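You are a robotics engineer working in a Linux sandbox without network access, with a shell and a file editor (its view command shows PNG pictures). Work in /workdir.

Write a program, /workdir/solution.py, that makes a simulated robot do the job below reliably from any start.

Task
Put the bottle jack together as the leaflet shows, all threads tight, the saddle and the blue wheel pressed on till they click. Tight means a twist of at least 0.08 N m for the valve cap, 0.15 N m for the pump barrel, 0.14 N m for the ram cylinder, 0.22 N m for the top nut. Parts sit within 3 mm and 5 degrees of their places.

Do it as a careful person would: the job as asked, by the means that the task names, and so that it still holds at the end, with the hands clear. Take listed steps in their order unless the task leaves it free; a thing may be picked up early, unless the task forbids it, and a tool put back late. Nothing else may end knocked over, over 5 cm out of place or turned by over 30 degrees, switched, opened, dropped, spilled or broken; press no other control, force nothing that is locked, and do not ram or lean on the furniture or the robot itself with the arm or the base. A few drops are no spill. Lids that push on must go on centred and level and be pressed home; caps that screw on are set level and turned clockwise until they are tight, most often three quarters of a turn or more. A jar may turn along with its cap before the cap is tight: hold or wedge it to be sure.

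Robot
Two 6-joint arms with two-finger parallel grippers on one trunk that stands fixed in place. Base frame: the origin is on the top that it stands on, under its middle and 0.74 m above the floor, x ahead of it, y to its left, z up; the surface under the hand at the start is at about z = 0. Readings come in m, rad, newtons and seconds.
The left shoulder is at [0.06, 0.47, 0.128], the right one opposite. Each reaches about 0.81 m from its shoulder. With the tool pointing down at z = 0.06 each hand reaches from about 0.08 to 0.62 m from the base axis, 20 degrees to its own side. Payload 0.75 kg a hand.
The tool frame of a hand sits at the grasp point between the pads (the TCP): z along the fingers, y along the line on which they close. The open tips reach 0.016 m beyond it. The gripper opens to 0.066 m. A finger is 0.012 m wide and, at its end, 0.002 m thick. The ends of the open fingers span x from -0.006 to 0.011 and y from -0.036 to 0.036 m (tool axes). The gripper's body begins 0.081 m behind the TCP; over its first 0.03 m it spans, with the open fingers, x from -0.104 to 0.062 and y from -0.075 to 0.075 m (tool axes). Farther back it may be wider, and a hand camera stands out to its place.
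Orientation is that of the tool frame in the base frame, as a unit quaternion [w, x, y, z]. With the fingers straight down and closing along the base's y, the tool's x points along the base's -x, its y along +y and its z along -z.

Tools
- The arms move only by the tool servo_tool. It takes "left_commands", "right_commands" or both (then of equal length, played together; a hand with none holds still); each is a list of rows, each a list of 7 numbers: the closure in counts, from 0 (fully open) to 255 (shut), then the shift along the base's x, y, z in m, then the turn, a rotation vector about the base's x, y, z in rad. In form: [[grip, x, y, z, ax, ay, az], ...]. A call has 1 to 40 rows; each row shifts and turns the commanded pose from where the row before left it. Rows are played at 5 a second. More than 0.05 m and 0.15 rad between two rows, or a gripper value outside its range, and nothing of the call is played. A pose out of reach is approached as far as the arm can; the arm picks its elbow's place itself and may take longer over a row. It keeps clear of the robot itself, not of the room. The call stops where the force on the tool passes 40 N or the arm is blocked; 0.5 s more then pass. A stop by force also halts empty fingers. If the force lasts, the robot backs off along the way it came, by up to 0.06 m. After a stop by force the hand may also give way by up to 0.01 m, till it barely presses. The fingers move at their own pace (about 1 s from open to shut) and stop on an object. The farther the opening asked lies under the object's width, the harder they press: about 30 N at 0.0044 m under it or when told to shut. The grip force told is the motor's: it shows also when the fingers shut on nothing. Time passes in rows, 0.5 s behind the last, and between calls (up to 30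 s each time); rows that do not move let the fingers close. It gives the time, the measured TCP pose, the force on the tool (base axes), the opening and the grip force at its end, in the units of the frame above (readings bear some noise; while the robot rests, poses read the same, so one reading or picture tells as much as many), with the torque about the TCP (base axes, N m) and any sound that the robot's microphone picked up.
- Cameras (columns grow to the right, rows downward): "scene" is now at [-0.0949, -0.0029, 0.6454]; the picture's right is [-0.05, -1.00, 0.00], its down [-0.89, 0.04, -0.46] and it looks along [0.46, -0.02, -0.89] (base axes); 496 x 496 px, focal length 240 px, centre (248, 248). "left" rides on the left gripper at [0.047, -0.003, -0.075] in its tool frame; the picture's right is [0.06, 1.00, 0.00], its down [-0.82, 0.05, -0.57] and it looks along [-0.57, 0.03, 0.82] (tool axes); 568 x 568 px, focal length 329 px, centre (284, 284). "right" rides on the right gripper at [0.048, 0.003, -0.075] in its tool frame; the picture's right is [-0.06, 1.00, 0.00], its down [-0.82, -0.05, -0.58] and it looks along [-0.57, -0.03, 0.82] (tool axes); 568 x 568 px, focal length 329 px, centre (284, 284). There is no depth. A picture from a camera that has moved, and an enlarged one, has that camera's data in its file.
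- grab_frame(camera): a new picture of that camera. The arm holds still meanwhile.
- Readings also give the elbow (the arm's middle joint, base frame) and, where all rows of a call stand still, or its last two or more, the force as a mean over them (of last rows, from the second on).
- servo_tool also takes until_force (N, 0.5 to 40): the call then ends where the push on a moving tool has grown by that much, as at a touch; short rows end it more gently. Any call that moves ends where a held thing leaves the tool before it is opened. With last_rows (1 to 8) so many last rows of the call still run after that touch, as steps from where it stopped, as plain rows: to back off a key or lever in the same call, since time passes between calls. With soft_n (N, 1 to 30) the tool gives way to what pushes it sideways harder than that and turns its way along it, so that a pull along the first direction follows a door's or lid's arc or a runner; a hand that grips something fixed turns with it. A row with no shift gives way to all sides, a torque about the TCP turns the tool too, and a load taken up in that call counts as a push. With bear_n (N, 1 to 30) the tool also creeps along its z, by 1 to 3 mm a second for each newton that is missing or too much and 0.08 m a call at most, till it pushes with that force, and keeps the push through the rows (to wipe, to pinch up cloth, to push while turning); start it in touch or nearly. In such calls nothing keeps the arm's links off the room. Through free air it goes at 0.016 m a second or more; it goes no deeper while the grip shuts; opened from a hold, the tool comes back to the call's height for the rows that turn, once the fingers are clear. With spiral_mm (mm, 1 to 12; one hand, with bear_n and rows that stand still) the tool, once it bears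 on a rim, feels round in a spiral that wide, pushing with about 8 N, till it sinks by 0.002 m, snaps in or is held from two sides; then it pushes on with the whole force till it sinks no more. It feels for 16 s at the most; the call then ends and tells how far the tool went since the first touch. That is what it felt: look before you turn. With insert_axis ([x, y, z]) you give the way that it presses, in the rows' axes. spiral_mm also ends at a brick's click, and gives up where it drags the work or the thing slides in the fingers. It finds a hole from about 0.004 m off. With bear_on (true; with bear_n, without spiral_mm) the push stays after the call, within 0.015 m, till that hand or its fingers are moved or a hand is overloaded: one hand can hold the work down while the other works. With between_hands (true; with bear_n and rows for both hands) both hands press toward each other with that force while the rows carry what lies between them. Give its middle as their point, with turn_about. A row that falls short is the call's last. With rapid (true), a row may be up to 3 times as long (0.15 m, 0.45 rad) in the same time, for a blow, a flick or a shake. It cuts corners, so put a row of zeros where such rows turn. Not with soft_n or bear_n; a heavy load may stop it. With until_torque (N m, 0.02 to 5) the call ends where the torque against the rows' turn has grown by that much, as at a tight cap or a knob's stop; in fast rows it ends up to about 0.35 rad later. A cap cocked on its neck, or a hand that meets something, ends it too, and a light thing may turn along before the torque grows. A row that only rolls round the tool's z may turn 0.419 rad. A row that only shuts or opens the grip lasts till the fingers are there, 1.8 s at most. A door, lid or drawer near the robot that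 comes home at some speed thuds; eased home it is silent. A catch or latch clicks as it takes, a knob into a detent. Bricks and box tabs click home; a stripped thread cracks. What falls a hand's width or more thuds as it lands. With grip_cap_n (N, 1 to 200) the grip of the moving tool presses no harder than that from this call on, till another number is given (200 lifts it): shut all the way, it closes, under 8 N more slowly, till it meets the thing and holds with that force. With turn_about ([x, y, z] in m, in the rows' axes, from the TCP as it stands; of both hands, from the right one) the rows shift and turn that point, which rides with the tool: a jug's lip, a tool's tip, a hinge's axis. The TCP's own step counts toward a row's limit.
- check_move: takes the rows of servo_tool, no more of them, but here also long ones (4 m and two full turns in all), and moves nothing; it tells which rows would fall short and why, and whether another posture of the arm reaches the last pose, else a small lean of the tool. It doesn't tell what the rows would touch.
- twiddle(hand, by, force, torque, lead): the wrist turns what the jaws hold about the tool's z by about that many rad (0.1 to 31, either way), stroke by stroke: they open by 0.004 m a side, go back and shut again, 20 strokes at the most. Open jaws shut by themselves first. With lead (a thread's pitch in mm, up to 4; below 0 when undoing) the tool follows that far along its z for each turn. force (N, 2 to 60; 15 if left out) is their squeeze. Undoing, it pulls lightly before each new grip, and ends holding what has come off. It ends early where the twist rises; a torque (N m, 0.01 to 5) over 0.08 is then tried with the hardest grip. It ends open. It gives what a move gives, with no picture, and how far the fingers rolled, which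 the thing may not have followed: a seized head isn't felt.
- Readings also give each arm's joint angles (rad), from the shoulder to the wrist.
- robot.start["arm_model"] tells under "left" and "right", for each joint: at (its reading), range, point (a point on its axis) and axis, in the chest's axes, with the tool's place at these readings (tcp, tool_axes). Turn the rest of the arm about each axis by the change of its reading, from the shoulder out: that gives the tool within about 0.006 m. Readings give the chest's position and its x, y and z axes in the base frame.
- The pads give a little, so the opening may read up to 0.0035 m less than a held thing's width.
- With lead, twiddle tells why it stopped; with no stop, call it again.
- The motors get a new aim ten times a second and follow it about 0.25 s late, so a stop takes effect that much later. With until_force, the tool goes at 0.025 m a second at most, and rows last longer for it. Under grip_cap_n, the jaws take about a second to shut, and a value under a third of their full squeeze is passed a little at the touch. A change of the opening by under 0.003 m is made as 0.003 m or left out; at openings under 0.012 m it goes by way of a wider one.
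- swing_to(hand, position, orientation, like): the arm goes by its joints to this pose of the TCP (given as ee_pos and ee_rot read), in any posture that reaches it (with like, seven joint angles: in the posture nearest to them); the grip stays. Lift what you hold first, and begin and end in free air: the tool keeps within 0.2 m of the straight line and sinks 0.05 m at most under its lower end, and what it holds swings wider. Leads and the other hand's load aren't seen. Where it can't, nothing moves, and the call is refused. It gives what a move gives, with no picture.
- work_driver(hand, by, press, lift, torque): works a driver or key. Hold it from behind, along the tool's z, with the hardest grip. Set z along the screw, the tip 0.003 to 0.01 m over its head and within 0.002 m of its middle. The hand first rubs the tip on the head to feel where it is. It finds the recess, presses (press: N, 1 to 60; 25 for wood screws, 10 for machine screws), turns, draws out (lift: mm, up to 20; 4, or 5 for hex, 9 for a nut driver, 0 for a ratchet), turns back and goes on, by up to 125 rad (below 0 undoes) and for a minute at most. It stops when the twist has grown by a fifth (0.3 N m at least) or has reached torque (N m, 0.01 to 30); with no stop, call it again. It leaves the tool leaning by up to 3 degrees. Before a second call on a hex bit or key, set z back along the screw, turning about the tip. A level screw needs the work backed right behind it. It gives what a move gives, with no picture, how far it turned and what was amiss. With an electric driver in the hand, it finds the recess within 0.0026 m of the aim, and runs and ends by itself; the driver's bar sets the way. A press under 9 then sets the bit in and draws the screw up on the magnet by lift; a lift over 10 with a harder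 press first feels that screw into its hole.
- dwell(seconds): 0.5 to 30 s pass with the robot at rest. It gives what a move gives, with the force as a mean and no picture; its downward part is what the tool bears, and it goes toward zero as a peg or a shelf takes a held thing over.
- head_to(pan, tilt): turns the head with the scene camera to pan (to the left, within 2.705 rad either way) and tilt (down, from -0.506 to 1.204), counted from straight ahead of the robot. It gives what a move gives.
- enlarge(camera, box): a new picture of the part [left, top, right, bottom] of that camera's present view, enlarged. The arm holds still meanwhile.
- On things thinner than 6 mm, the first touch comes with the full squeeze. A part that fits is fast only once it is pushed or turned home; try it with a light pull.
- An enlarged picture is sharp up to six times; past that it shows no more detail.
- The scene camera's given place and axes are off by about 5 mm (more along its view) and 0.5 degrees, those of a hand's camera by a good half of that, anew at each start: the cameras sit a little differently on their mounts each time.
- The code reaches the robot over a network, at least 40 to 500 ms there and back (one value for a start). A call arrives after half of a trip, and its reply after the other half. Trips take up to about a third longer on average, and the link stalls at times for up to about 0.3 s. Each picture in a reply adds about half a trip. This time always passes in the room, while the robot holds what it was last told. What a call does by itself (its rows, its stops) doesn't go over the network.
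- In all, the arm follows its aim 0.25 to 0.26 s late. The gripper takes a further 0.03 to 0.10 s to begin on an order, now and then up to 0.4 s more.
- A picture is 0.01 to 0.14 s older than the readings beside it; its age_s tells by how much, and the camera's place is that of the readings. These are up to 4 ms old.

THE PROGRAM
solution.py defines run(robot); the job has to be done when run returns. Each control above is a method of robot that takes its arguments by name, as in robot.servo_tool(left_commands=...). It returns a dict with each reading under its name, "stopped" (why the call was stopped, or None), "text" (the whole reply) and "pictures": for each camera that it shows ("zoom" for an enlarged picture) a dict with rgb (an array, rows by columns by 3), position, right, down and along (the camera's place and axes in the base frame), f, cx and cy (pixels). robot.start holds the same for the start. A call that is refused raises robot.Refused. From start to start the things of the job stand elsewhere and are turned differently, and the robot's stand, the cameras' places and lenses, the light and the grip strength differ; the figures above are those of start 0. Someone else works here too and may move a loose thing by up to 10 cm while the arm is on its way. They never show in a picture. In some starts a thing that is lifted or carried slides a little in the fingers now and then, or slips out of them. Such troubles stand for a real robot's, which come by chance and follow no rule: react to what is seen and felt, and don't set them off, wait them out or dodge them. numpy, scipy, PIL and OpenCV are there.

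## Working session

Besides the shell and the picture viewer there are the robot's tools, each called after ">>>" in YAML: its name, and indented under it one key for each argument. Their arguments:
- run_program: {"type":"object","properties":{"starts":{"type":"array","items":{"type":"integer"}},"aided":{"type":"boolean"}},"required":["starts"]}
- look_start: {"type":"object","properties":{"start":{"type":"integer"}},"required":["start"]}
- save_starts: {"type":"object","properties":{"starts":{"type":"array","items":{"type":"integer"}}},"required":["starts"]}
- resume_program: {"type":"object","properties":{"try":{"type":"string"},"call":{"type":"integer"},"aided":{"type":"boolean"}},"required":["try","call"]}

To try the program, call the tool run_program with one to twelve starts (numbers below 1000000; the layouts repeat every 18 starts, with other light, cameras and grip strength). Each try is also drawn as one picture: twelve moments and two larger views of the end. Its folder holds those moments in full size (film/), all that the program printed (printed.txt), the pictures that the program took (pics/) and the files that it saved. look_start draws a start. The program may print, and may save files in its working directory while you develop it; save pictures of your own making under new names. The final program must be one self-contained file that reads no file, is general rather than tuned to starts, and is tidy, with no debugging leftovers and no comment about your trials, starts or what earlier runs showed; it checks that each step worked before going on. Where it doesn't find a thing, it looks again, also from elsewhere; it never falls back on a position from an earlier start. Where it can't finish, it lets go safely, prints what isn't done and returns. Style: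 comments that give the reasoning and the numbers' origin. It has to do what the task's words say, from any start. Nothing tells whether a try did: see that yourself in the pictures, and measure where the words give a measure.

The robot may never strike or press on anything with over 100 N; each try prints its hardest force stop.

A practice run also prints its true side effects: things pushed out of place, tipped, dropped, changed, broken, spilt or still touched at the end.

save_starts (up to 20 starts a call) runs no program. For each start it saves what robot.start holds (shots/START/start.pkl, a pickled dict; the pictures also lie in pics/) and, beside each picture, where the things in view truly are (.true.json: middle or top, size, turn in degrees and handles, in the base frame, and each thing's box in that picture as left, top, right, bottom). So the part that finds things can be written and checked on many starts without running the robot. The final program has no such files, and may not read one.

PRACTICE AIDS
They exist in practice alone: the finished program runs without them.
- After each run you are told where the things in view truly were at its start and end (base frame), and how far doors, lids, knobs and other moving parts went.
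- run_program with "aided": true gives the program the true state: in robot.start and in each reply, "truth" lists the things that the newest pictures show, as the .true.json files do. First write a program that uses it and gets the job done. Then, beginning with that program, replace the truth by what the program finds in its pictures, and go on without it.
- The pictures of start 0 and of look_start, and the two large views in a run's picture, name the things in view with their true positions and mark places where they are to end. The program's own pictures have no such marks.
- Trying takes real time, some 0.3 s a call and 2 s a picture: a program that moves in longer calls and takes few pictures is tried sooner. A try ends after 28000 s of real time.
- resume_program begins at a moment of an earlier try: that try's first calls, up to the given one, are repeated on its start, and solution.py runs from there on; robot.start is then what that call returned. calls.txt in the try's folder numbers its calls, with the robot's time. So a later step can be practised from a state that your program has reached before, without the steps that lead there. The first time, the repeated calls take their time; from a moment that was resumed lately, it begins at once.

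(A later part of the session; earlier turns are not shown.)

```bash
cd /workdir && cat dev/m3_vision.py dev/m4_find.py
```

```text
# ---------------------------------------------------------------- pictures and edges

class Picture:
    """One picture. T is the camera's pose, with x to the right, y down and z along the view."""

    def __init__(self, shot):
        self.raw = shot["rgb"]  # DEV
        self.rgb = cv2.GaussianBlur(shot["rgb"].astype(np.float32), (0, 0), 0.7)
        self.f, self.centre = shot["f"], np.array([shot["cx"], shot["cy"]]) - 0.5
        axes = Rotation.from_matrix(np.c_[shot["right"], shot["down"], shot["along"]])
        self.T = pose(shot["position"], axes.as_matrix())
        self.size = np.array(self.rgb.shape[1::-1])
        self.hues = None

    def pixels(self, points):
        """Where points, given in the camera's axes, are in the picture."""
        return points[..., :2] / np.maximum(points[..., 2:], 1e-3) * self.f + self.centre

    def rays(self, pixels):
        flat = (np.asarray(pixels, float) - self.centre) / self.f
        return unit(np.concatenate([flat, np.ones(flat.shape[:-1] + (1,))], axis=-1))

    def inside(self, pixels, margin=3):
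        return np.all((pixels > margin) & (pixels < self.size - 1 - margin), axis=-1)

    def colours(self, pixels):
        pixels = pixels.astype(np.float32)
        return cv2.remap(self.rgb, pixels[..., 0], pixels[..., 1], cv2.INTER_LINEAR,
                         borderMode=cv2.BORDER_REPLICATE)


class Outline:
    """The edges of one body that the camera should see, given what hides it."""

    def __init__(self, pic, solids, T, others=()):
        points, tangents = map(np.vstack, zip(*(s.edges(inv(T)[:3, 3]) for s in solids)))
        seen = carry(T, points)
        at = pic.pixels(seen)
        along = pic.pixels(seen + 0.1 * MM * tangents @ T[:3, :3].T) - at
        # An edge that points at the camera has no direction in the picture.
        keep = np.flatnonzero(pic.inside(at) & (seen[:, 2] > 0.02)
                              & (np.linalg.norm(along, axis=1) > 0.2 * 0.1 * MM * pic.f / seen[:, 2]))
        at, normal = at[keep], unit(along[keep])[:, ::-1] * [1, -1]
        depth = np.linalg.norm(seen[keep], axis=1)
        aside = normal * (0.25 * MM * pic.f / depth)[:, None]
        bodies = [(solids, T), *others]
        (far0, own0, stuff0, n0), (far1, own1, stuff1, n1) = (
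            cast(bodies, pic.rays(at + s * aside)) for s in (-1, 1))
        free0, free1 = far0 > depth - 2.5 * MM, far1 > depth - 2.5 * MM
        # Beside the outline of a round wall, the body itself comes well before the edge.
        visible = ((own0 == 0) & (free1 | free0 & (own1 == 0))) | ((own1 == 0) & free0)
        with np.errstate(invalid="ignore"):
            gap = np.abs(far0 - far1) > 3 * MM
        unlike = stuff0 != stuff1
        crease = np.sum(n0 * n1, axis=1) < np.cos(25 * DEG)
        use = visible & (unlike | gap | crease)
        self.index, self.points, self.normal = keep[use], points[keep[use]], normal[use]
        self.sides = np.c_[stuff0, stuff1][use]
        # Faces of one stuff differ by shading alone, which is less sure than a change of stuff.
        self.weight = np.where(unlike, 1.0, np.where(gap, 0.6, 0.35))[use]


def contrast(pic, outline, at, reach):
    """How much of an edge there is at each step across the outline, within reach pixels.
    Shadows change brightness but hardly the hue, so a change of hue counts more."""
    steps = np.arange(-reach - 1, reach + 2)
    across = at[:, None] + steps[:, None] * outline.normal[:, None]
    along = (outline.normal[:, ::-1] * [1, -1])[:, None]
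    rgb = sum(pic.colours(across + k * along) for k in (-1.2, 0, 1.2)) / 3
    change = (rgb[:, 2:] - rgb[:, :-2]) / 2
    mean = cv2.blur(rgb, (7, 1))[:, 1:-1]
    level = np.linalg.norm(mean, axis=2) + 25
    bright = np.sum(change * unit(mean), axis=2)
    hue = change - bright[..., None] * unit(mean)
    strength = np.sqrt(bright ** 2 + 6 * np.sum(hue ** 2, axis=2)) / level
    # Where red paint meets anything else, the redness must change the right way.
    sign = (outline.sides[:, 1] == RED).astype(float) - (outline.sides[:, 0] == RED)
    redder = 4 * (hue[..., 0] - hue[..., 1]) * sign[:, None] / level
    return np.where(sign[:, None] != 0, np.clip(np.minimum(strength, redder), 0, None), strength)


def nearest_edges(strength, spread):
    """For each row the offset of the best edge, favouring near ones, and how sure it is."""
    reach = strength.shape[1] // 2
    left, mid, right = strength[:, :-2], strength[:, 1:-1], strength[:, 2:]
    steps = np.arange(1 - reach, reach)
    sure = mid / (mid + 0.04)
    merit = np.where((mid > left) & (mid >= right), sure * np.exp(-0.5 * (steps / spread) ** 2), 0)
    k = np.arange(len(mid)), merit.argmax(axis=1)
    fine = 0.5 * (left[k] - right[k]) / np.minimum(left[k] - 2 * mid[k] + right[k], -1e-9)
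    return steps[k[1]] + np.clip(fine, -0.5, 0.5), np.where(merit[k] > 0, sure[k], 0) ** 2


def fit(pic, solids, T, doubt, others=(), reach=6, prior=None, axes=np.eye(4)):
    """Fit a body's pose in the camera's axes to the edges in the picture. doubt holds the standard
    deviations of its prior pose along and about axes, a frame given in its own. Gives the pose, the
    share of the outline that lies on edges, and the 6 x 6 information that the picture gave."""
    prior = T if prior is None else prior
    change = step_map(axes)
    stiff = change.T @ np.diag(1 / np.square(doubt)) @ change
    info, share = np.zeros((6, 6)), 0.0
    for n, spread in enumerate(np.geomspace(max(reach / 2, 1.5), 1.5, 6)):
        if n % 3 == 0:
            outline = Outline(pic, solids, T, others)
            if len(outline.points) < 12:
                return T, 0.0, info
        at = pic.pixels(carry(T, outline.points))
        offset, sure = nearest_edges(contrast(pic, outline, at, int(2 * spread) + 2), spread)
        goal = np.sum(at * outline.normal, axis=1) + offset
        for _ in range(3):
            seen = carry(T, outline.points)
            miss = goal - np.sum(pic.pixels(seen) * outline.normal, axis=1)
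            lever = np.c_[outline.normal, -np.sum(outline.normal * seen[:, :2], axis=1) / seen[:, 2]]
            lever = (lever * pic.f / seen[:, 2:]) @ T[:3, :3]
            J = np.c_[lever, np.cross(outline.points, lever)]
            # Neighbouring points err alike, so each counts as if it were unsure by 1.3 pixels and 0.3 mm.
            unsure = 1.3 ** 2 + (0.3 * MM * pic.f / seen[:, 2]) ** 2
            w = outline.weight * sure / (1 + (miss / (0.55 * spread)) ** 2) ** 2 / unsure
            info = (J.T * w) @ J
            T = nudged(T, np.linalg.solve(info + stiff, (J.T * w) @ miss + stiff @ step_between(T, prior)))
        share = np.sum(outline.weight * np.sqrt(sure) * (np.abs(miss) < 1.3)) / np.sum(outline.weight)
    return T, share, info


def mosaic(shots):
    """One picture from enlarged parts of the same view."""
    cx, cy = max(s["cx"] for s in shots), max(s["cy"] for s in shots)
    corners = [(round(cx - s["cx"]), round(cy - s["cy"])) for s in shots]
    h, w = shots[0]["rgb"].shape[:2]
    rgb = np.zeros((max(y for _, y in corners) + h, max(x for x, _ in corners) + w, 3), np.uint8)
    for (x, y), shot in zip(corners, shots):
        rgb[y:y + h, x:x + w] = shot["rgb"]
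    return Picture({**shots[0], "rgb": rgb, "cx": cx, "cy": cy})


# ---------------------------------------------------------------- finding things by colour

GREY, MIRROR, HIDDEN = STEEL, 9, 10   # what a pixel is to look like, beside the stuffs above
MAIN_HUE = {"base": RED, "tank": RED, "handle": RED, "valve": BRASS, "pin": BRASS, "washer": COPPER,
            "wheel": BLUE}


def hues(pic):
    """Each pixel's class by its hue against the table's. Shadows shift the two logarithms by under
    0.1; grey things lie 0.3 toward blue, brass 0.5 from it, and red paint 0.8 toward red."""
    if pic.hues is None:
        rgb = cv2.GaussianBlur(pic.rgb, (0, 0), 0.8) + 6
        red, blue = np.log(rgb[..., 0] / rgb[..., 1]), np.log(rgb[..., 2] / rgb[..., 1])
        r, b, lit = red[::3, ::3], blue[::3, ::3], rgb[::3, ::3, 1] > 35
        tan = lit & (r > -0.05) & (r < 0.45) & (b < -0.12) & (b > -0.85) & (r - b > 0.22)
        if tan.sum() > 200:
            red, blue = red - np.median(r[tan]), blue - np.median(b[tan])
        label = np.full(red.shape, TABLE, np.uint8)
        label[blue - 0.5 * red > 0.17] = GREY
        label[blue < -0.3] = BRASS
        label[(red > 0.25) & (blue < 0.05 - 0.15 * red) & (red > -0.8 * blue)] = COPPER
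        label[(red > 0.4) & (blue >= 0.05 - 0.15 * red)] = RED
        label[(red > 0.05) & (blue > 0.27)] = RED   # paint with a sheen on it
        label[blue - red > 1.0] = BLUE
        pic.hues = label
    return pic.hues


def looks(pic, stuff, rays, normal):
    """The class that a surface shows. Bright steel shows the grey room only where it mirrors
    something above the horizon; elsewhere it takes on the colour of what lies around it."""
    rising = (rays - 2 * np.sum(rays * normal, axis=1)[:, None] * normal) @ pic.T[2, :3] > 0.1
    look = np.where(np.isin(stuff, (BLACK, PAPER, FINGER)), GREY, stuff)
    return np.where((stuff == STEEL) & ~rising, MIRROR, look)


class Stencil:
    """The classes that a body should show, on every step-th pixel of a box around it."""

    def __init__(self, pic, solids, T, others=()):
        seen = carry(T, np.vstack([s.points[::3] for s in solids]))
        at = pic.pixels(seen)
        self.step = max(1, int(np.sqrt(np.prod(np.ptp(at, axis=0))) / 28))
        rim = max(2, int(3 * MM * pic.f / seen[:, 2].mean() / self.step))
        self.corner = np.maximum(at.min(axis=0) // self.step - rim - 1, -40).astype(int)
        end = np.minimum(at.max(axis=0) // self.step + rim + 2, pic.size // self.step + 40).astype(int)
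        end = np.maximum(end, self.corner + 1)
        grid = np.stack(np.meshgrid(*map(np.arange, self.corner, end)), axis=-1) * self.step
        rays = pic.rays(grid.reshape(-1, 2))
        _, owner, stuff, normal = cast([(solids, T), *others], rays)
        self.look = np.where(owner > 0, HIDDEN, looks(pic, stuff, rays, normal)).reshape(grid.shape[:2])
        self.body = (owner == 0).reshape(grid.shape[:2])
        grown = cv2.dilate(self.body.astype(np.uint8), np.ones((2 * rim + 1,) * 2, np.uint8)) > 0
        self.rim = grown & (owner < 0).reshape(grid.shape[:2])

    def scores(self, label, reach):
        """For each shift within reach steps: the share of the body that shows its colour, less the
        share of its surroundings that shows one of its colours too."""
        small = label[::self.step, ::self.step]
        pad = reach + 42
        small = cv2.copyMakeBorder(small, pad, pad, pad, pad, cv2.BORDER_CONSTANT, value=HIDDEN)
        (x, y), (h, w) = self.corner + pad - reach, self.look.shape
        window = small[y:y + h + 2 * reach, x:x + w + 2 * reach]
        sure = self.body & (self.look != MIRROR) & (self.look != TABLE)
        total = np.zeros((2 * reach + 1,) * 2, np.float32)
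        if sure.sum() < 8 or window.shape != (h + 2 * reach, w + 2 * reach):
            return total

        def part(shows, mask):
            return cv2.matchTemplate(shows.astype(np.float32), mask.astype(np.float32), cv2.TM_CCORR)

        # What lies outside the picture counts neither way, as long as half of the body is inside.
        cut = np.any(window == HIDDEN)
        body, rim = (np.maximum(part(window != HIDDEN, mask), mask.sum() / 2 + 1) if cut else mask.sum() + 1
                     for mask in (sure, self.rim))
        for hue in np.unique(self.look[sure]):
            share = np.mean(self.look[sure] == hue)
            shows = (window == hue) | ((window == COPPER) & (hue == RED))   # red that mirrors the table
            total += part(shows, sure & (self.look == hue)) / body - min(1, 3 * share) * part(shows, self.rim) / rim
        return total


def on_plane(pic, pixel, height):
    """The place at that height which a pixel shows."""
    ray = pic.rays(pixel) @ pic.T[:3, :3].T
    return pic.T[:3, 3] + ray * (height - pic.T[2, 3]) / np.minimum(ray[..., 2:], -0.05)


def middle(solids):
    points = np.vstack([s.points for s in solids])
    return (points.min(axis=0) + points.max(axis=0)) / 2


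def best_shift(pic, solids, T, reach, others=()):
    """The pixel, within reach of where the middle of a body is expected, at which its colours are
    best shown, and the score there. T is in the camera's axes."""
    stencil = Stencil(pic, solids, T, others)
    steps = int(reach / stencil.step) + 1
    scores = stencil.scores(hues(pic), steps)
    row, column = np.unravel_index(scores.argmax(), scores.shape)
    return scores[row, column], pic.pixels(carry(T, middle(solids))) + (np.array([column, row]) - steps) * stencil.step


def match(pic, solids, T, reach, others=()):
    """Slide a body over the table, by up to reach pixels, to where its colours are. Gives the
    score and the pose; T is in the base frame."""
    score, pixel = best_shift(pic, solids, inv(pic.T) @ T, reach, others)
    centre = carry(T, middle(solids))
    return score, shifted(T, on_plane(pic, pixel, centre[2]) - centre)


def settle(pic, solids, T, others=(), reach=4, slack=0.3 * MM):
    """Fit a body that rests on the table to the picture's edges. Gives its pose, which still
    rests as it did, and a score of up to 1 from its colours and edges."""
    centre = carry(T, middle(solids))
    frame = pose(centre)
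    doubt = [5 * MM, 5 * MM, slack, 0.002, 0.002, 0.1]
    found, share, _ = fit(pic, solids, inv(pic.T) @ T, doubt, others, reach, axes=inv(T) @ frame)
    colour = Stencil(pic, solids, found, others).scores(hues(pic), 0)[0, 0]
    moved = pic.T @ found @ inv(T) @ frame
    level = pose([*moved[:2, 3], centre[2]], Z * yaw_of(moved)) @ inv(frame) @ T
    return level, (colour + min(share / 0.75, 1)) / 2


def patches(pic, hue, free):
    """The patches of one class where free allows, as (middle pixel, half size in pixels, area in m^2)."""
    mask = cv2.morphologyEx(((hues(pic) == hue) & free).astype(np.uint8), cv2.MORPH_OPEN, np.ones((2, 2)))
    mask = cv2.morphologyEx(mask, cv2.MORPH_CLOSE, np.ones((5, 5)))
    _, _, stats, centres = cv2.connectedComponentsWithStats(mask)
    found = []
    for (x, y, w, h, area), centre in zip(stats[1:], centres[1:]):
        scale = np.linalg.norm(on_plane(pic, centre, 0.015) - pic.T[:3, 3]) / pic.f
        if area * scale ** 2 > 50 * MM ** 2:
            found.append((centre, max(w, h) / 2, area * scale ** 2))
    return found


def sightings(pic, kind, rests, free, others=()):
    """Where a thing of that kind could be in the picture, as a list of (score, pose)."""
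    solids, hue = SHAPE[kind], MAIN_HUE.get(kind, GREY)
    found = []
    for pixel, half, area in patches(pic, hue, free):
        for rest, period in rests:
            marked = [s for s in solids if s.stuff == hue] or solids
            centre = carry(rest, middle(marked))
            if hue == GREY and rest[2, 2] > 0.9:
                centre[2] = carry(rest, 2 * middle(solids) * Z)[2]
            length = np.ptp(carry(rest, np.vstack([s.points for s in solids]))[:, :2], axis=0).max()
            trials = []
            for yaw in np.arange(0, period, max(6 * DEG, min(20 * DEG, 0.018 / length))) if period else [0]:
                T = pose(on_plane(pic, pixel, centre[2]), Z * yaw) @ pose(-centre) @ rest
                if not trials:
                    shown = Stencil(pic, solids, inv(pic.T) @ T)
                    scale = np.linalg.norm(carry(T, middle(marked)) - pic.T[:3, 3]) / pic.f * shown.step
                    if area < 0.3 * np.sum(shown.look == hue) * scale ** 2:
                        break
                trials.append(match(pic, solids, T, half + 4))
            trials.sort(key=lambda trial: -trial[0])
            kept = []
            for score, T in trials:
                if score > max(0.35, trials[0][0] - 0.15) and all(np.linalg.norm(turn_of(inv(T) @ K)) > 0.5 for K in kept):
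                    kept.append(T)
            for T in kept[:3]:
                T = match(pic, solids, T, 4)[1]
                T, score = settle(pic, solids, T, others, reach=8)
                found.append((score, T))
    return sorted(found, key=lambda sighting: -sighting[0])


def find_leaflet(pic):
    """The leaflet's foot is a straight notch in the table as seen from above: paper behind it,
    table before it and beside its ends. Gives the score, of up to 1, and the pose."""
    cell = 4 * MM
    xs, ys = np.arange(0.25, 0.8, cell), np.arange(-0.6, 0.6, cell)
    grid = np.stack([*np.meshgrid(xs, ys, indexing="ij"), np.zeros((len(xs), len(ys)))], axis=-1)
    notch = np.zeros((20, 131), np.float32)
    notch[:5, 13:-13], notch[5:10, 13:-13] = 1 / 525, -1 / 525
    notch[10:, :13] = notch[10:, -13:] = 1 / 260
    notch[10:, 13:26] = notch[10:, -26:-13] = -1 / 260
    best = (0, None)
    for yaw in np.arange(-15, 15.1, 1) * DEG:
        at = pic.pixels(carry(inv(pic.T) @ pose(rot=Z * yaw), grid)).astype(np.float32)
        table = cv2.remap((hues(pic) == TABLE).astype(np.float32), at[..., 0], at[..., 1], cv2.INTER_LINEAR)
        scores = cv2.matchTemplate(table, notch, cv2.TM_CCORR) / 2
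        i, j = np.unravel_index(scores.argmax(), scores.shape)
        if scores[i, j] > best[0]:
            best = scores[i, j], pose(rot=Z * yaw) @ pose((xs[i + 5] - cell / 2, ys[j + 65], 0))
    return best


def open_table(pic, bodies=()):
    """The pixels that show a place within the arms' reach and are not covered by one of the bodies."""
    step = 4
    grid = np.stack(np.meshgrid(*(np.arange(0, n + step, step) for n in pic.size)), axis=-1)
    x, y, _ = np.moveaxis(on_plane(pic, grid, 0), -1, 0)
    free = (x > -0.08) & (x < 0.72) & (np.abs(y) < 0.6)
    owner = cast([(solids, inv(pic.T) @ T) for solids, T in bodies], pic.rays(grid[free]))[1]
    free[free] = owner < 0
    free = cv2.erode(free.astype(np.uint8), np.ones((3, 3)), borderValue=1)
    return np.kron(free, np.ones((step, step), np.uint8))[2:pic.size[1] + 2, 2:pic.size[0] + 2] > 0
```

```bash
cd /workdir && cat dev/m5_arm.py dev/m6_room.py
```

```text
# ---------------------------------------------------------------- the arms
# Lengths and ranges are those of robot.start["arm_model"]. Angles about a link's own length count
# the same way round for both arms here; the left arm reads them with the other sign.

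SHOULDER = {"left": np.array([0.06, 0.47, 0.128]), "right": np.array([0.06, -0.47, 0.128])}
UPPER_ARM, FOREARM, HAND = np.array([0.06, 0, 0.3]), 0.3, 0.1997
CRANK = np.arctan2(UPPER_ARM[0], UPPER_ARM[2])
# The ranges less what the joints may be misread by. Elbow and wrist also stay clear of being
# straight, where a small step of the tool would take a large one of the joints.
LOWEST = np.array([-2.9, -1.7, CRANK + 0.4, -2.9, 0.3, -2.9])
HIGHEST = np.array([2.9, 1.12, 2.9, 2.9, 2.08, 2.9])
DOWN = turn(Y * np.pi)   # the tool's axes when it points straight down


def links(side, q):
    """The elbow, the wrist and the tool's pose at these joint angles."""
    upper = turn(Z * q[0]) @ turn(Y * q[1])
    lower = upper @ turn(Y * q[2])
    tool = lower @ turn(Z * q[3]) @ turn(Y * q[4]) @ turn(Z * q[5])
    elbow = SHOULDER[side] + upper @ UPPER_ARM
    wrist = elbow + lower[:, 2] * FOREARM
    return elbow, wrist, pose(wrist + tool[:, 2] * HAND, tool)


def tool_at(side, q):
    return links(side, q)[2]


def joints_for(side, T):
    """The joint angles for a pose of the tool, with the elbow up. Out of reach, the elbow is straight."""
    x, y, z = T[:3, 3] - T[:3, 2] * HAND - SHOULDER[side]
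    upper = np.linalg.norm(UPPER_ARM)
    bend = np.arccos(np.clip((x * x + y * y + z * z - upper ** 2 - FOREARM ** 2) / (2 * upper * FOREARM), -1, 1))
    lift = np.arctan2(np.hypot(x, y), z) - np.arctan2(FOREARM * np.sin(bend), upper + FOREARM * np.cos(bend))
    waist = np.arctan2(y, x)
    R = (turn(Z * waist) @ turn(Y * (lift + bend))).T @ T[:3, :3]
    return np.array([waist, lift - CRANK, bend + CRANK, np.arctan2(R[1, 2], R[0, 2]),
                     np.arccos(np.clip(R[2, 2], -1, 1)), np.arctan2(R[2, 1], -R[2, 0])])


def leeway(q):
    """How far the joints are from their bounds; negative beyond them."""
    return min(np.min(q - LOWEST), np.min(HIGHEST - q))


def along(side, A, B, step=5 * MM):
    """Joint angles along the straight way from one pose of the tool to another."""
    n = int(max(np.linalg.norm(B[:3, 3] - A[:3, 3]) / step, np.linalg.norm(turn_of(inv(A) @ B)) / 0.1)) + 1
    return [joints_for(side, between(A, B, k / n)) for k in range(n + 1)]


def row_between(A, B):
    return np.r_[B[:3, 3] - A[:3, 3], turn_of(B[:3, :3] @ A[:3, :3].T)]


OPEN = 66 * MM
# By how much its aim must lead a joint before it slides, from small steps to and fro.
STICTION = np.array([3.5, 12, 9, 2.5, 4.5, 2.5]) * 1e-3


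class Trouble(Exception):
    """A step went otherwise than it should."""


class Arm:
    """One arm. Its joints are misread by constant offsets, and its camera is mounted a little
    otherwise than told; once both are known, q and T are its true angles and the tool's true pose."""

    def __init__(self, robot, side):
        self.robot, self.side = robot, side
        self.offsets = np.zeros(6)
        self.lead = np.zeros(6)   # how far each joint's aim is from where it would rest without friction
        self.closure = 0
        self.load = None          # the thing in the fingers, and its pose in the tool's axes
        self.note(robot.start)
        self.told_mount = inv(self.T) @ Picture(robot.start["pictures"][side]).T
        self.mount = self.told_mount

    def note(self, reply):
        w, *xyz = reply[self.side + "_ee_rot"]
        self.read = joints_for(self.side, pose(reply[self.side + "_ee_pos"], Rotation.from_quat([*xyz, w]).as_matrix()))
        self.width = reply[self.side + "_width"]
        self.force = np.array(reply.get(self.side + "_mean force", reply[self.side + "_force"]))
        self.clicked = getattr(self, "clicked", False) or any(sound in reply.get("text", "") for sound in ("snap", "click"))
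        return reply

    @property
    def q(self):
        return self.read + self.offsets

    @property
    def T(self):
        return tool_at(self.side, self.q)

    def as_read(self, q):
        return tool_at(self.side, q - self.offsets)

    def look(self, box=None):
        """A picture from the hand's camera, or of a part of its view, with the camera's true pose."""
        if box is None:
            pic = Picture(self.robot.grab_frame(camera=self.side)["pictures"][self.side])
        else:
            pic = Picture(self.robot.enlarge(camera=self.side, box=box)["pictures"]["zoom"])
        pic.read = joints_for(self.side, pic.T @ inv(self.told_mount))
        pic.T = tool_at(self.side, pic.read + self.offsets) @ self.mount
        return pic

    def in_view(self, load=True):
        """The fingers and what they hold, as bodies in the camera's axes."""
        bodies = [(finger_solids(round(self.width / MM)), inv(self.mount))]
        if load and self.load:
            bodies.append((SHAPE[self.load[0].kind], inv(self.mount) @ self.load[1]))
        return bodies

    def play(self, steps, **options):
        """Play rows of shifts and turns, in as many calls as it takes."""
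        rows = [[int(self.closure), *map(float, step)] for step in steps]
        for first in range(0, len(rows), 40):
            reply = self.note(self.robot.servo_tool(**{self.side + "_commands": rows[first:first + 40]}, **options))
            if self.load and self.closure == 255 and self.width < MM:
                (thing, held), self.load = self.load, None
                thing.T = self.T @ held
                raise Trouble("the %s slipped out of the fingers" % thing.kind)
            if reply["stopped"] and "spiral_mm" not in options:
                raise Trouble("the %s arm was %s" % (self.side, reply["stopped"]))
        return reply

    def follow(self, way, speed=0.03, **options):
        """Go by a list of joint angles, starting and ending gently. speed is in m a row; the tool
        turns by 4 rad for each m of that, which keeps under the 0.15 rad that a row may have. A nearly
        straight elbow goes slowly, as its friction reads as a large force then."""
        way = np.array([self.q, *way])
        fine = np.vstack([np.linspace(a, b, int(np.abs(b - a).max() / 0.02) + 1, endpoint=False)
                          for a, b in zip(way, way[1:])] + [way[-1]])
        poses = [self.as_read(q) for q in fine]
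        steps = np.array([row_between(a, b) for a, b in zip(poses, poses[1:])])
        elbow = np.abs(np.diff(fine[:, 2])) * 0.35 / np.maximum(fine[1:, 2] - CRANK, 0.4) ** 2
        lengths = [np.linalg.norm(steps[:, :3], axis=1), np.linalg.norm(steps[:, 3:], axis=1) / 4, elbow]
        done = np.r_[0, np.cumsum(np.max(lengths, axis=0) + 1e-9)]
        count = int(done[-1] / speed) + 1
        pace = np.convolve(np.ones(count), np.ones(min(count, 3)))
        marks = np.r_[0, np.cumsum(pace)] / pace.sum() * done[-1]
        stops = np.array([np.interp(marks, done, joint) for joint in fine.T]).T
        poses = [self.as_read(q) for q in stops]
        steps = [row_between(a, b) for a, b in zip(poses, poses[1:])]
        reply = self.play(steps, **options)
        for change in np.diff(stops, axis=0):
            self.lead = np.clip(self.lead + change, -STICTION, STICTION)
        return reply

    def step_to(self, T, **options):
        """One short step to a pose, aiming each joint that is to move ahead by its stiction."""
        change = joints_for(self.side, T) - self.q
        lead = 0.8 * STICTION * np.clip(change / 0.004, -1, 1)
        aim, before = change + lead - self.lead, self.read
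        row = row_between(self.as_read(self.q), self.as_read(self.q + aim))
        count = int(max(np.linalg.norm(row[:3]) / 0.015, np.linalg.norm(row[3:]) / 0.08)) + 1
        reply = self.play([row / count] * count, **options)
        self.lead = np.clip(self.lead + aim - (self.read - before), -STICTION, STICTION)
        return reply

    def settle_at(self, T, within=1.0 * MM, point=(0, 0, 0.015), tries=6):
        """Step toward a pose until a point that rides with the tool is where it should be."""
        for _ in range(tries):
            if self.off(T, point) < within:
                return True
            self.step_to(T)
        return self.off(T, point) < within

    def off(self, T, point):
        """How far the tool is from a pose; a degree counts like a millimetre."""
        return max(np.linalg.norm(carry(self.T, point) - carry(T, point)),
                   np.linalg.norm(turn_of(inv(T) @ self.T)) * MM / DEG)

    def open_to(self, width):
        """Set the opening for the rows to come."""
        self.closure = round(255 * np.clip(1 - width / OPEN, 0, 1))

    def grip(self, width, **options):
        self.open_to(width)
        return self.play([np.zeros(6)], **options)


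# ---------------------------------------------------------------- keeping clear

def link_solid(a, b, radius):
    length = np.linalg.norm(b - a)
    return rod(FINGER, radius, -30, length / MM + 30, at=a / MM, rot=swing(Z, (b - a) / length))


def arm_bodies(side, q, width=OPEN):
    elbow, wrist, T = links(side, q)
    return [(PALM + finger_solids(round(width / MM)), T),
            ([link_solid(SHOULDER[side], elbow, 60), link_solid(elbow, wrist, 40)], np.eye(4))]


# The mast with its foot, and the arms' pedestals.
STAND = [rod(FINGER, 52, 0, 40), box(FINGER, -200, 32, -32, 32, 0, 700),
         *(rod(FINGER, 112, 0, 45, at=(60, y, 0)) for y in (470, -470)),
         *(rod(FINGER, 75, 0, 170, at=(60, y, 0)) for y in (470, -470))]


@functools.lru_cache(64)
def hand_skin(width):
    """Points on the hand in the tool's axes, each with the room that it wants beyond that of the tips."""
    points = np.vstack([s.skin((3.5 if k % 4 == 0 else 8) * MM) for k, s in enumerate(finger_solids(width))]
                       + [s.skin(12 * MM) for s in PALM])
    return points, np.interp(points[:, 2], [-0.08, 0.0], [4 * MM, 0])


class Room:
    """What an arm must keep clear of: the table, the robot's stand and a list of bodies."""

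    def __init__(self, side, bodies):
        self.side = side
        self.solids = [(solid, inv(T)) for solids, T in [(STAND, np.eye(4)), *bodies] for solid in solids]
        self.centres = np.array([carry(inv(back), solid.centre) for solid, back in self.solids])
        self.radii = np.array([solid.radius for solid, _ in self.solids])

    def gap(self, points, wants=0.0, enough=0.04, table=True):
        """The least distance of points from anything, less what each wants; at most enough."""
        wants = np.broadcast_to(wants, len(points))
        least = min(enough, np.min(points[:, 2] - wants)) if table else enough
        low, high = (points - wants[:, None]).min(axis=0), (points + wants[:, None]).max(axis=0)
        away = np.linalg.norm(self.centres - np.clip(self.centres, low, high), axis=1) - self.radii
        for k in np.argsort(away):
            if away[k] > max(least, 0):
                break
            solid, back = self.solids[k]
            least = min(least, np.min(solid.gaps(carry(back, points)) - wants))
        return least

    def clearance(self, q, width, load=None, enough=0.04, tips=True):
        """How much room the arm has at these joint angles. load holds points that ride with the tool."""
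        elbow, wrist, T = links(self.side, q)
        points, wants = hand_skin(round(width / MM))
        if not tips:
            points, wants = points[points[:, 2] < 0], wants[points[:, 2] < 0]
        points = carry(T, points)
        least = self.gap(points, wants, enough)
        least = self.gap(np.linspace(elbow, wrist, 8), 0.045, least)
        if load is not None:
            least = self.gap(carry(T, load), 0, least)
        # With the wrist bent far, the bracket on the hand can meet the arm's own forearm.
        # That needs no margin, so its gap counts tenfold.
        back = unit(elbow - wrist)
        nearest = wrist + np.maximum((points - wrist) @ back, 0.105)[:, None] * back
        least = min(least, 10 * (np.linalg.norm(points - nearest, axis=1).min() - 0.045))
        return least

    def way(self, start, goal, width, load=None, margin=0.025):
        """Joint angles that lead from start to goal through free air, or None. Two trees of free
        steps grow toward each other from the ends. Near an end that has less room than the margin,
        so much less is asked."""
        ends = [(q, min(self.clearance(q, width, load), margin) - 1.5 * MM) for q in (start, goal)]
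        # How far the hand gets by a radian of each joint, roughly.
        lever = np.array([0.5, 0.5, 0.4, 0.2, 0.25, 0.1])

        def free(a, b):
            count = int(np.linalg.norm((b - a) * lever) / 0.012) + 1
            for k in sorted(range(1, count + 1), key=lambda k: -(k & -k)):
                q = a + (b - a) * k / count
                need = min(margin, *(room + 0.15 * np.linalg.norm((q - end) * lever) for end, room in ends))
                if self.clearance(q, width, load, need) < need:
                    return False
            return True

        if free(start, goal):
            return [goal]
        chance = np.random.default_rng(0)
        trees = [[(start, None)], [(goal, None)]]
        for n in range(600):
            mine, other = trees[n % 2], trees[1 - n % 2]
            centre = between(tool_at(self.side, mine[0][0]), tool_at(self.side, other[0][0]), chance.random() ** 2)
            spread = 0.03 + n * 0.0004
            q = joints_for(self.side, shifted(centre, chance.normal(size=3) * spread + Z * 2 * spread))
            q = np.clip(q + chance.normal(size=6) * spread * [0, 1, 1, 2, 4, 4], LOWEST, HIGHEST)
            nodes = [min(tree, key=lambda node: np.linalg.norm((node[0] - q) * lever)) for tree in (mine, other)]
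            if free(nodes[0][0], q):
                mine.append((q, nodes[0]))
                if free(nodes[1][0], q):
                    way = [q]
                    for node in nodes:
                        way.reverse()
                        while node:
                            way.append(node[0])
                            node = node[1]
                    return self.shortened(way if n % 2 == 0 else way[::-1], free)[1:]
        return None

    @staticmethod
    def shortened(way, free):
        """Cut the corners of a way where there is room."""
        for _ in range(2):
            way = [p for a, b in zip(way, way[1:]) for p in (a, (a + b) / 2)] + [way[-1]]
            short, k = [way[0]], 0
            while k < len(way) - 1:
                k = next((j for j in range(len(way) - 1, k + 1, -1) if free(way[k], way[j])), k + 1)
                short.append(way[k])
            way = short
        return way
```

```bash
cd /workdir && cat dev/m7_bench.py dev/m8_plan.py
```

```text
# ---------------------------------------------------------------- the bench and what is on it

class Thing:
    def __init__(self, kind, T):
        self.kind, self.T = kind, T
        self.fitted = []   # the solids of the parts that have been put on it

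    @property
    def solids(self):
        return SHAPE[self.kind] + self.fitted

    @property
    def body(self):
        return self.solids, self.T

    @property
    def centre(self):
        return carry(self.T, middle(SHAPE[self.kind]))

    def overlaps(self, other):
        points = carry(inv(other.T) @ self.T, np.vstack([s.skin(6 * MM) for s in SHAPE[self.kind]] + [middle(SHAPE[self.kind])]))
        return min(s.gaps(points).min() for s in SHAPE[other.kind]) < 0


def seen_by(pic, bodies):
    return [(solids, inv(pic.T) @ T) for solids, T in bodies]


# Where a hand waits: outside the scene camera's view of the table.
PARKED = {side: joints_for(side, pose((0.25, SHOULDER[side][1], 0.28), DOWN)) for side in SHOULDER}


class Bench:
    """What is known of the table, and the ways to look at it and to move over it."""

    def __init__(self, robot):
        self.robot = robot
        self.arms = {side: Arm(robot, side) for side in SHOULDER}
        self.base = None
        self.loose = []
        self.fixtures = []
        self.scene_error = np.zeros(3)   # by how much the scene camera misplaces things

    def bodies(self, without=()):
        return [thing.body for thing in [self.base, *self.loose, *self.fixtures] if thing and thing not in without]

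    def room(self, arm, without=(), more=()):
        others = [body for other in self.arms.values() if other is not arm
                  for body in arm_bodies(other.side, other.q, other.width)]
        return Room(arm.side, self.bodies(without) + others + list(more))

    def travel(self, arm, q, more=(), margin=0.025):
        """Bring an arm through free air to these joint angles."""
        load = None
        if arm.load:
            thing, held = arm.load
            load = carry(held, np.vstack([s.skin(8 * MM) for s in SHAPE[thing.kind]]))
        room = self.room(arm, more=more)
        for share, speed in ((1, 0.03), (0.5, 0.02), (0.25, 0.012)):
            way = room.way(arm.q, q, arm.width, load, margin * share)
            if way is not None:
                return arm.follow(way, speed)
        raise Trouble("no free way for the %s arm" % arm.side)

    def park(self, *arms, more=()):
        for arm in arms:
            if np.abs(arm.q - PARKED[arm.side]).max() > 0.15:
                self.travel(arm, PARKED[arm.side], more)

    # ------------------------------------------------------------ the view from the head

    def overview(self):
        """The table as the scene camera sees it: as a whole, and put together from enlarged parts."""
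        shot = self.robot.grab_frame(camera="scene")["pictures"]["scene"]
        side, size = int(0.5 * shot["f"]), shot["rgb"].shape[1]
        tiles = []
        for row, columns in enumerate(([-1.5, -0.5, 0.5], [-2, -1, 0, 1])):
            top = int(shot["cy"] - 0.46 * shot["f"]) + row * side
            for column in columns:
                left = int(np.clip(shot["cx"] + column * side, 0, size - side))
                tiles.append(self.robot.enlarge(camera="scene", box=[left, top, left + side, top + side])["pictures"]["zoom"])
        pics = Picture(shot), mosaic(tiles)
        for pic in pics:
            pic.T = shifted(pic.T, -self.scene_error)
        return pics

    def take_stock(self, pic, wanted, any_rest=False):
        """Add to the loose things those of the wanted kinds that the picture shows."""
        robot = [(STAND, np.eye(4))] + [b for arm in self.arms.values() for b in arm_bodies(arm.side, arm.q, arm.width)]
        known = self.bodies()
        free = open_table(pic, robot + known) & (pic.rgb.max(axis=2) > 0)
        found = [(score, Thing(kind, T)) for kind in set(wanted)
                 for score, T in sightings(pic, kind, RESTS[kind][:None if any_rest else 1], free, seen_by(pic, known))]
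        wanted = list(wanted)
        for score, thing in sorted(found, key=lambda sighting: -sighting[0]):
            if score > 0.6 and thing.kind in wanted and not any(thing.overlaps(t) or t.overlaps(thing) for t in self.loose):
                thing.score = score
                self.loose.append(thing)
                wanted.remove(thing.kind)
        return wanted

    def survey(self):
        """Clear the view, and find the leaflet, the base and the parts."""
        # The hands start over everything, and the straight way to the side leads up and off the leaflet.
        for arm in self.arms.values():
            arm.follow(along(arm.side, arm.T, tool_at(arm.side, PARKED[arm.side])))
        self.robot.head_to(pan=0, tilt=1.05)
        whole, close = self.overview()
        score, T = find_leaflet(whole)
        self.fixtures = [Thing("leaflet", T)]
        self.take_stock(close, ["base"])
        self.base = self.loose.pop()
        missing = self.take_stock(close, [kind for kind in COUNT if kind != "base" for _ in range(COUNT[kind])])
        log("missing", missing, whole=whole, close=close, truth=Spy.truth, things=[(t.kind, t.T, t.score) for t in self.loose], leaflet=T, base=self.base.T)
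        self.place_rack()
        seen = self.base.T
        self.calibrate()
        # The hands now know the base's place better than the head's camera does.
        self.scene_error = (seen - self.base.T)[:3, 3]
        for thing in self.loose + self.fixtures:
            thing.T = shifted(thing.T, -self.scene_error)

    def place_rack(self):
        """The rack has the table's colour, so its pose is taken from the three rings on it."""
        rings = [thing for thing in self.loose if thing.kind in ("seal", "washer")]
        best = 0.01, None
        for count in (3, 2):
            for spots in itertools.permutations(RACK, count):
                for some in itertools.combinations(rings, count):
                    if all(ring.kind == kind for ring, (kind, _) in zip(some, spots)):
                        model, seen = np.array([at for _, at in spots]) * MM, np.array([ring.centre for ring in some])
                        (x, y, _), (u, v, _) = (model - model.mean(axis=0)).T, (seen - seen.mean(axis=0)).T
                        T = pose(seen.mean(axis=0) * [1, 1, 0], Z * np.arctan2(x @ v - y @ u, x @ u + y @ v)) @ pose(-model.mean(axis=0))
                        best = min(best, (np.abs(carry(T, model) - seen)[:, :2].max(), T), key=lambda trial: trial[0])
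            if best[1] is not None:
                self.fixtures.append(Thing("rack", best[1]))
                return

    # ------------------------------------------------------------ learning the arms' errors

    def base_in(self, pic, arm):
        """The base's pose in the camera's axes and how sure that is, when the camera may be turned
        by several degrees from how it is thought to be."""
        solids, best = SHAPE["base"], (0, None, None)
        others = seen_by(pic, self.bodies(without=[self.base])) + arm.in_view()
        for roll in (0, -5 * DEG, 5 * DEG):
            T = inv(pic.T) @ self.base.T
            sight = unit(carry(T, middle(solids)))
            T = pose(rot=sight * roll) @ T
            T = pose(rot=swing(sight, pic.rays(best_shift(pic, solids, T, 0.25 * pic.f, others)[1]))) @ T
            for reach in (20, 10, 5):
                T, share, info = fit(pic, solids, T, [0.015] * 3 + [0.1] * 3, others, reach)
            if share > best[0]:
                best = share, T, info
            if share > 0.6:
                break
        return best

    def viewpoints(self, arm, count):
        """Joint angles from which the base is seen so as to tell the most about the arm's errors."""
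        chance, room = np.random.default_rng(1), self.room(arm)
        aim, offers = carry(self.base.T, [0, 0, 0.03]), []
        for _ in range(400):
            rot = turn(np.r_[chance.normal(size=2) * 0.45, 0]) @ turn(Z * chance.uniform(-np.pi, np.pi)) @ DOWN
            # The base is to be a little above the picture's middle, where the fingers don't hide it.
            sight = carry(arm.mount, unit([0, -0.3, 1]) * chance.uniform(0.19, 0.27))
            q = joints_for(arm.side, pose(aim - rot @ sight, rot))
            if leeway(q) > 0 and (rot @ unit(sight - arm.mount[:3, 3]))[2] < -0.6 and room.clearance(q, OPEN, enough=0.05) > 0.045:
                camera = tool_at(arm.side, q) @ arm.mount
                J = np.array([step_between(camera, tool_at(arm.side, q + 1e-4 * e) @ arm.mount) / 1e-4 for e in np.eye(6)])
                J = np.c_[J.T, np.eye(6), step_map(inv(self.base.T) @ camera)[:, [0, 1, 5]]]
                offers.append((q, J.T @ np.diag(1 / np.square([0.5 * MM] * 3 + [0.003] * 3)) @ J))
        known, chosen = np.diag(1 / np.r_[ARM_DOUBT, [0.02] * 3] ** 2), []
        for _ in range(min(count, len(offers))):
            q, info = offers.pop(int(np.argmax([np.linalg.slogdet(known + info)[1] for _, info in offers])))
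            known, chosen = known + info, chosen + [q]
        return sorted(chosen, key=lambda q: q[5])

    def solve_arms(self, views):
        """Joint offsets and camera mounts that explain the views, and the base's poses. A view is (arm,
        angles as read, the base in the camera's axes, weights, number of the base's place)."""
        arms, guess = list(self.arms.values()), self.base.T
        places = max(view[4] for view in views) + 1
        doubt = np.r_[ARM_DOUBT, ARM_DOUBT, [0.1, 0.1, 1] * places]

        def unpack(x):
            x = x * doubt
            return ({arm: (e[:6], nudged(arm.told_mount, e[6:])) for arm, e in zip(arms, x[:24].reshape(2, 12))},
                    [nudged(guess, [dx, dy, 0, 0, 0, yaw]) for dx, dy, yaw in x[24:].reshape(-1, 3)])

        def misses(x):
            errors, bases = unpack(x)
            return np.concatenate([weights @ step_between(seen, inv(tool_at(arm.side, read + errors[arm][0]) @ errors[arm][1]) @ bases[place])
                                   for arm, read, seen, weights, place in views] + [x])

        result = least_squares(misses, np.zeros(len(doubt)), method="lm")
        return 2 * result.cost, *unpack(result.x)

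    def calibrate(self):
        """Look at the base from several sides with each hand, and work out the arms' errors from that."""
        views, cost, place = [], 0, 0
        for arm in self.arms.values():
            for q in self.viewpoints(arm, 7):
                self.travel(arm, q, margin=0.045)
                pic = arm.look()
                share, seen, info = self.base_in(pic, arm)
                log("view", arm.side, share, q, pic=pic, seen=seen)
                if share < 0.5:
                    continue
                # The joints' readings have steps of 1.5 mrad, which bounds what a view can tell.
                floor = step_map(inv(seen)) @ np.diag([0.3 * MM] * 3 + [0.0012] * 3)
                weights = np.linalg.cholesky(np.linalg.inv(np.linalg.inv(info) + floor @ floor.T)).T
                result = self.solve_arms(views + [(arm, pic.read, seen, weights, place)])
                if result[0] > cost + 60:   # far more than the six numbers of a view may add: it was moved
                    place += 1
                    result = self.solve_arms(views + [(arm, pic.read, seen, weights, place)])
                views.append((arm, pic.read, seen, weights, place))
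                cost, errors, bases = result
                arm.offsets, arm.mount = errors[arm]
                self.base.T = bases[-1]
                log("  cost", cost, place, arm.offsets / DEG, step_between(arm.told_mount, arm.mount) * 1e3, self.base.T[:2, 3] * 1e3, yaw_of(self.base.T) / DEG)
            self.park(arm)
        for arm in self.arms.values():
            arm.offsets, arm.mount = errors[arm]


# How far the six joints, and the camera's place and turn, are apt to be off, as the task gives it.
ARM_DOUBT = np.array([2 * DEG] * 6 + [2.5 * MM] * 3 + [0.35 * DEG] * 3)


# ---------------------------------------------------------------- where to take hold

PAD = np.array([2, 0, 10]) * MM   # the middle of the pads' flat ends, in the tool's axes

# For each kind: its width between the fingers and the places along its axis at which it may be taken,
# in mm, the best first. They leave the fingertips clear of what the part goes into.
HOLDS = {
    "valve": (10.6, [22.5, 13]), "cap": (28.1, [15]), "washer": (26.5, [1.5]), "barrel": (25, [32, 22]),
    "seal": (3, [4]), "cylinder": (30.7, [100, 62]), "ram": (22, [126, 80]), "tank": (49, [72, 50]),
    "nut": (46.2, [14]), "wheel": (24, [11.5]), "saddle": (31, [10.5]), "spring": (22, [14.5, 10]),
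    "plunger": (25, [40]), "lever": (15.8, [52]), "pin": (20, [46]), "handle": (22, [95]),
}
# The twist that the task asks for in N m, and the thread's pitch in mm.
SCREWED = {"cap": (0.08, 1.5), "barrel": (0.15, 1.5), "cylinder": (0.14, 2), "nut": (0.22, 2)}
# Weight in N and height of its middle in mm, of the parts heavy enough to swivel between the fingers.
HEAVY = {"cylinder": (3.3, 57), "ram": (4.1, 70), "lever": (2.0, 50), "handle": (1.6, 85)}
EITHER_WAY = {"spring": 20, "seal": 5, "washer": 2.4, "valve": 24}   # alike at both ends; lengths in mm
WALL = 24.6   # a seal squashes in a grip across it, so it is taken by its wall, this many mm from its middle
CLICKED = ("wheel", "saddle")
# Lines of sight over the part of a hand's picture that the fingers leave free.
SIGHTS = unit([(x, y, 1) for x in np.linspace(-0.75, 0.75, 9) for y in np.linspace(-0.75, -0.05, 5)])


def opening(width, leaving):
    """How far the fingers open to take or to leave a part. Inside a seal there is little room."""
    return min(OPEN, width + (0.018 if not leaving else 0.004 if width < 0.006 else 0.01))


def stroke(kind):
    """By how much the hand turns to and fro when it screws; beside the barrel the post is in the way."""
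    return 0.56 if kind == "barrel" else np.pi / 3


class Seat:
    """A part's place in the base's axes. It comes from the side that way points to, and starts to
    go in depth before it; from clear before it on, the hand is free to go any way. A light push
    leaves it short of its place by the length of a thread or a catch, or, for a thin ring, by what
    the fingertips stand out."""

    def __init__(self, kind, at, depth, clear=0, short=0, axis=Z, way=None, stand_off=0):
        self.kind, self.T = kind, pose(np.array(at) * MM, swing(Z, axis))
        self.entry = shifted(self.T, axis * stand_off * MM)
        self.depth, self.clear, self.short = depth * MM, max(depth, clear) * MM, short * MM
        self.way = axis if way is None else way


# The leaflet's steps 2 to 17.
STEPS = [
    *(Seat("valve", (*port, PLATE), 13.7) for port in PORTS),
    *(Seat("cap", (*port, 23.5), 8.2, 18, short=4.5) for port in PORTS),
    Seat("washer", (*STUD, PLATE), 12.8, short=5),
    Seat("barrel", (*STUD, 20.3), 10.5, short=4.5),
    Seat("seal", (*RING, PLATE), 14, short=14),
    Seat("cylinder", (*RING, PLATE), 11.2, short=6),
    Seat("ram", (*RING, PLATE), 115),
    Seat("tank", (*RING, 23), 30, 141),
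    Seat("seal", (*RING, 109), 34.5, 55.5, short=34.5),
    Seat("nut", (*RING, 114.5), 18.5, 50, short=8),
    Seat("wheel", (*WHEEL_STUD, 22.3), 10.4, short=3),
    Seat("saddle", (*RING, 154.5), 9.5, short=3),
    Seat("spring", (*STUD, 56), 5),
    Seat("plunger", (*STUD, 40.5), 20.5, 36),
    Seat("lever", (14, 0, PIVOT[2]), 17.5, axis=X, way=Z, stand_off=6),
    Seat("pin", (PIVOT[0], 19.5, PIVOT[2]), 34, axis=-Y),
    Seat("handle", (85, 0, PIVOT[2]), 36, axis=X),
]


def drawn_back(tool, by):
    return nudged(tool, [0, 0, -by, 0, 0, 0])


def hold_on(station, lean, aside, roll):
    """The tool's pose in a part's axes. With no lean it comes from the part's far end."""
    return pose((0, 0, station * MM), turn(Z * roll) @ DOWN @ turn(Y * lean)) @ pose(Y * aside * MM - PAD)


def rolls(kind, seated):
    """The turns about its axis at which a part can be held. Only square to the post can the hand work the barrel."""
    return np.arange(0, FULL, HALF if kind == "lever" or kind == "barrel" and seated else FULL / 6 if kind == "nut" else 15 * DEG)


def ways_to_hold(kind):
    return [(station, lean * DEG, aside) for station in HOLDS[kind][1] for lean in range(-165, 181, 15)
            for aside in ((WALL, -WALL) if kind == "seal" else (0,))]


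class Site:
    """A pose at which a part lies, or is to be set, and how well each arm can hold it there."""

    def __init__(self, rooms, kind, T, seat=None, base=None):
        self.rooms, self.kind, self.T, self.seat, self.base = rooms, kind, T, seat, base
        self.width = HOLDS[kind][0] * MM
        self.known = {}

    def stations(self, tool):
        """The poses that the tool passes, from the hold on outward."""
        if self.seat is not None:
            out = self.base.T[:3, :3] @ self.seat.way
            last = 0 if self.kind in SCREWED or self.kind in CLICKED else self.seat.short
            way = [shifted(tool, out * d) for d in (last, self.seat.depth, self.seat.clear + 0.02)]
            return way + [drawn_back(way[0], 0.045)]
        return [tool, drawn_back(tool, 0.03), drawn_back(tool, 0.07), shifted(tool, Z * 0.04)]

    def strain(self, arm, tool):
        """How awkward that pose of the tool is for the arm, and its joint angles on the way out."""
        tilt = np.arccos(np.clip(-tool[2, 2], -1, 1))
        if abs(tool[2, 1]) > 0.1 or tilt > 70 * DEG or (self.seat and self.kind in SCREWED and tilt > 5 * DEG):
            return np.inf, None
        way = np.array([joints_for(arm.side, T) for T in self.stations(tool)])
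        spare = min(map(leeway, way))
        if self.seat and self.kind in SCREWED:
            spare = min(spare, HIGHEST[5] - abs(way[0][5]) - stroke(self.kind))
        # A load makes the arm hang, so that its aim is straighter than the elbow is.
        weight, bend = HEAVY.get(self.kind, (0, 0))[0], way[:, 2].min() - CRANK
        if spare < 0 or bend < 0.4 + 0.05 * weight or np.abs(way - way[0]).max() > 1.5:
            return np.inf, None
        stretch = (1 + 3 * weight) * max(0, 0.95 - bend) ** 2
        return tilt ** 2 + stretch + 0.03 * abs(way[0][5]) + 3 * max(0, 0.15 - spare), way

    def squeeze(self, arm, way):
        """How little room the hand has on that way. The fingertips may come closer to things than the rest."""
        room, least = self.rooms[arm], 0.012
        width = opening(self.width, self.seat)
        for q in way:
            least = room.clearance(q, width, enough=least, tips=False)
            if least < 1.5 * MM:
                return np.inf
        tips = min(room.clearance(way[0], w, enough=0.006) for w in (width, self.width))
        if tips < (-1.5 * MM if self.seat else 0):
            return np.inf
        return 0.5 * (1 - least / 0.012) ** 2 + 0.2 * (1 - tips / 0.006) ** 2

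    def blindness(self, arm, tool):
        """How badly the hand's camera sees the base when the part is about to go in."""
        if self.seat is None:
            return 0
        camera = self.stations(tool)[1] @ arm.mount
        far = cast([(self.base.solids, inv(camera) @ self.base.T)], SIGHTS)[0]
        near = np.mean(far < 0.07)
        return 2 * near + max(0, 0.5 - 1.5 * (np.mean(far < np.inf) - near))

    def best(self, arm, hold):
        """The least cost of a hold over the rolls about the part's axis, and the tool's pose for it."""
        if (arm, hold) not in self.known:
            best = np.inf, None
            weight, height = HEAVY.get(self.kind, (0, 0))
            # The pads bear a twist of some 0.06 N m.
            if weight * abs(hold[0] - height) * MM * np.hypot(*self.T[:2, 2]) < 0.06:
                tools = [self.T @ hold_on(*hold, roll) for roll in rolls(self.kind, self.seat)]
                for (cost, way), tool in sorted(((self.strain(arm, T), T) for T in tools), key=lambda offer: offer[0][0]):
                    if cost >= best[0] - 0.01:
                        break
                    cost += self.blindness(arm, tool)
                    if cost < best[0]:
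                        best = min(best, (cost + self.squeeze(arm, way), tool), key=lambda offer: offer[0])
            self.known[arm, hold] = best
        return self.known[arm, hold]


class Move:
    """The easiest way to take a part from one site to another, if there is one under the bound."""

    def __init__(self, start, goal, bound=np.inf):
        self.goal, self.cost = goal, np.inf
        for hold in sorted(ways_to_hold(start.kind), key=lambda hold: abs(hold[1])):
            for arm in start.rooms:
                cost = 0.2 * HOLDS[start.kind][1].index(hold[0])
                for site in sorted((start, goal), key=lambda site: not site.known):
                    if cost < min(bound, self.cost):
                        cost += site.best(arm, hold)[0]
                if cost < min(bound, self.cost):
                    self.cost, self.arm, self.start = cost, arm, start
                    self.take, self.leave = start.best(arm, hold)[1], goal.best(arm, hold)[1]


def free_spots(room, near, count):
    """Places on the table with room around them, the best first and not too close to each other."""
    grid = [np.array([x, y, 0.02]) for x in np.arange(0.1, 0.55, 0.025) for y in np.arange(-0.4, 0.41, 0.025)]
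    gaps = [room.gap(np.array([p, p + Z * 0.06]), enough=0.1, table=False) for p in grid]
    merits = [gap - 0.1 * min(np.linalg.norm(p - n) for n in near) - 0.1 * abs(p[1]) for p, gap in zip(grid, gaps)]
    spots = []
    for k in np.argsort(merits)[::-1]:
        if gaps[k] > 0.035 and len(spots) < count and all(np.linalg.norm(grid[k] * [1, 1, 0] - p) > 0.07 for p in spots):
            spots.append(grid[k] * [1, 1, 0])
    return spots


def first_move(bench, thing, seat):
    """The first move of the easiest route to the seat. A part that lies the wrong way, or out of the
    right arm's reach, is set down on the table on the way, once or twice."""
    kind = thing.kind
    rooms = {arm: Room(arm.side, bench.bodies(without=[thing])) for arm in bench.arms.values()}
    room = next(iter(rooms.values()))
    flips = [np.eye(4)] + ([overturned(EITHER_WAY[kind])] if kind in EITHER_WAY and abs(thing.T[2, 2]) < 0.5 else [])
    starts = [Site(rooms, kind, thing.T @ flip) for flip in flips]
    goal = Site(rooms, kind, bench.base.T @ seat.entry, seat, bench.base)
    cheapest = functools.partial(min, key=lambda move: move.cost)
    best = cheapest(Move(start, goal) for start in starts)
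    least, stop = best.cost, 1.5   # a stop on the way costs as much as a tool that leans by 70 degrees
    if least < stop + 0.5:
        return best
    skin = np.vstack([s.skin(10 * MM) for s in SHAPE[kind]])
    rests = [(rest, period) for rest, period in RESTS[kind] if rest[2, 2] > -0.5 and carry(rest, skin)[:, 2].min() < 5 * MM]
    stages = [Site(rooms, kind, T) for spot in free_spots(room, [thing.centre, bench.base.centre], 8) for rest, period in rests
              for T in (pose(spot, Z * yaw) @ rest for yaw in (np.arange(0, FULL, 45 * DEG) if abs(rest[2, 2]) < 0.5 else [0]))
              if room.gap(carry(T, skin), table=False) > 0.02]
    reached, leading = [], []
    for stage in sorted(stages, key=lambda stage: -stage.T[2, 2]):
        if least < np.inf and stage.T[2, 2] < 0.5 < goal.T[2, 2]:
            break
        first = cheapest(Move(start, stage, least - stop) for start in starts)
        last = Move(stage, goal, least - stop)
        reached, leading = reached + [first], leading + [last]
        if first.cost + stop + last.cost < least:
            best, least = first, first.cost + stop + last.cost
    if least == np.inf:
        for first, last in sorted(itertools.product(reached, leading), key=lambda pair: pair[0].cost + pair[1].cost):
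            if first.cost + last.cost < np.inf and Move(first.goal, last.start).cost < np.inf:
                return first
        raise Trouble("no way to bring the %s to its place" % kind)
    return best
```

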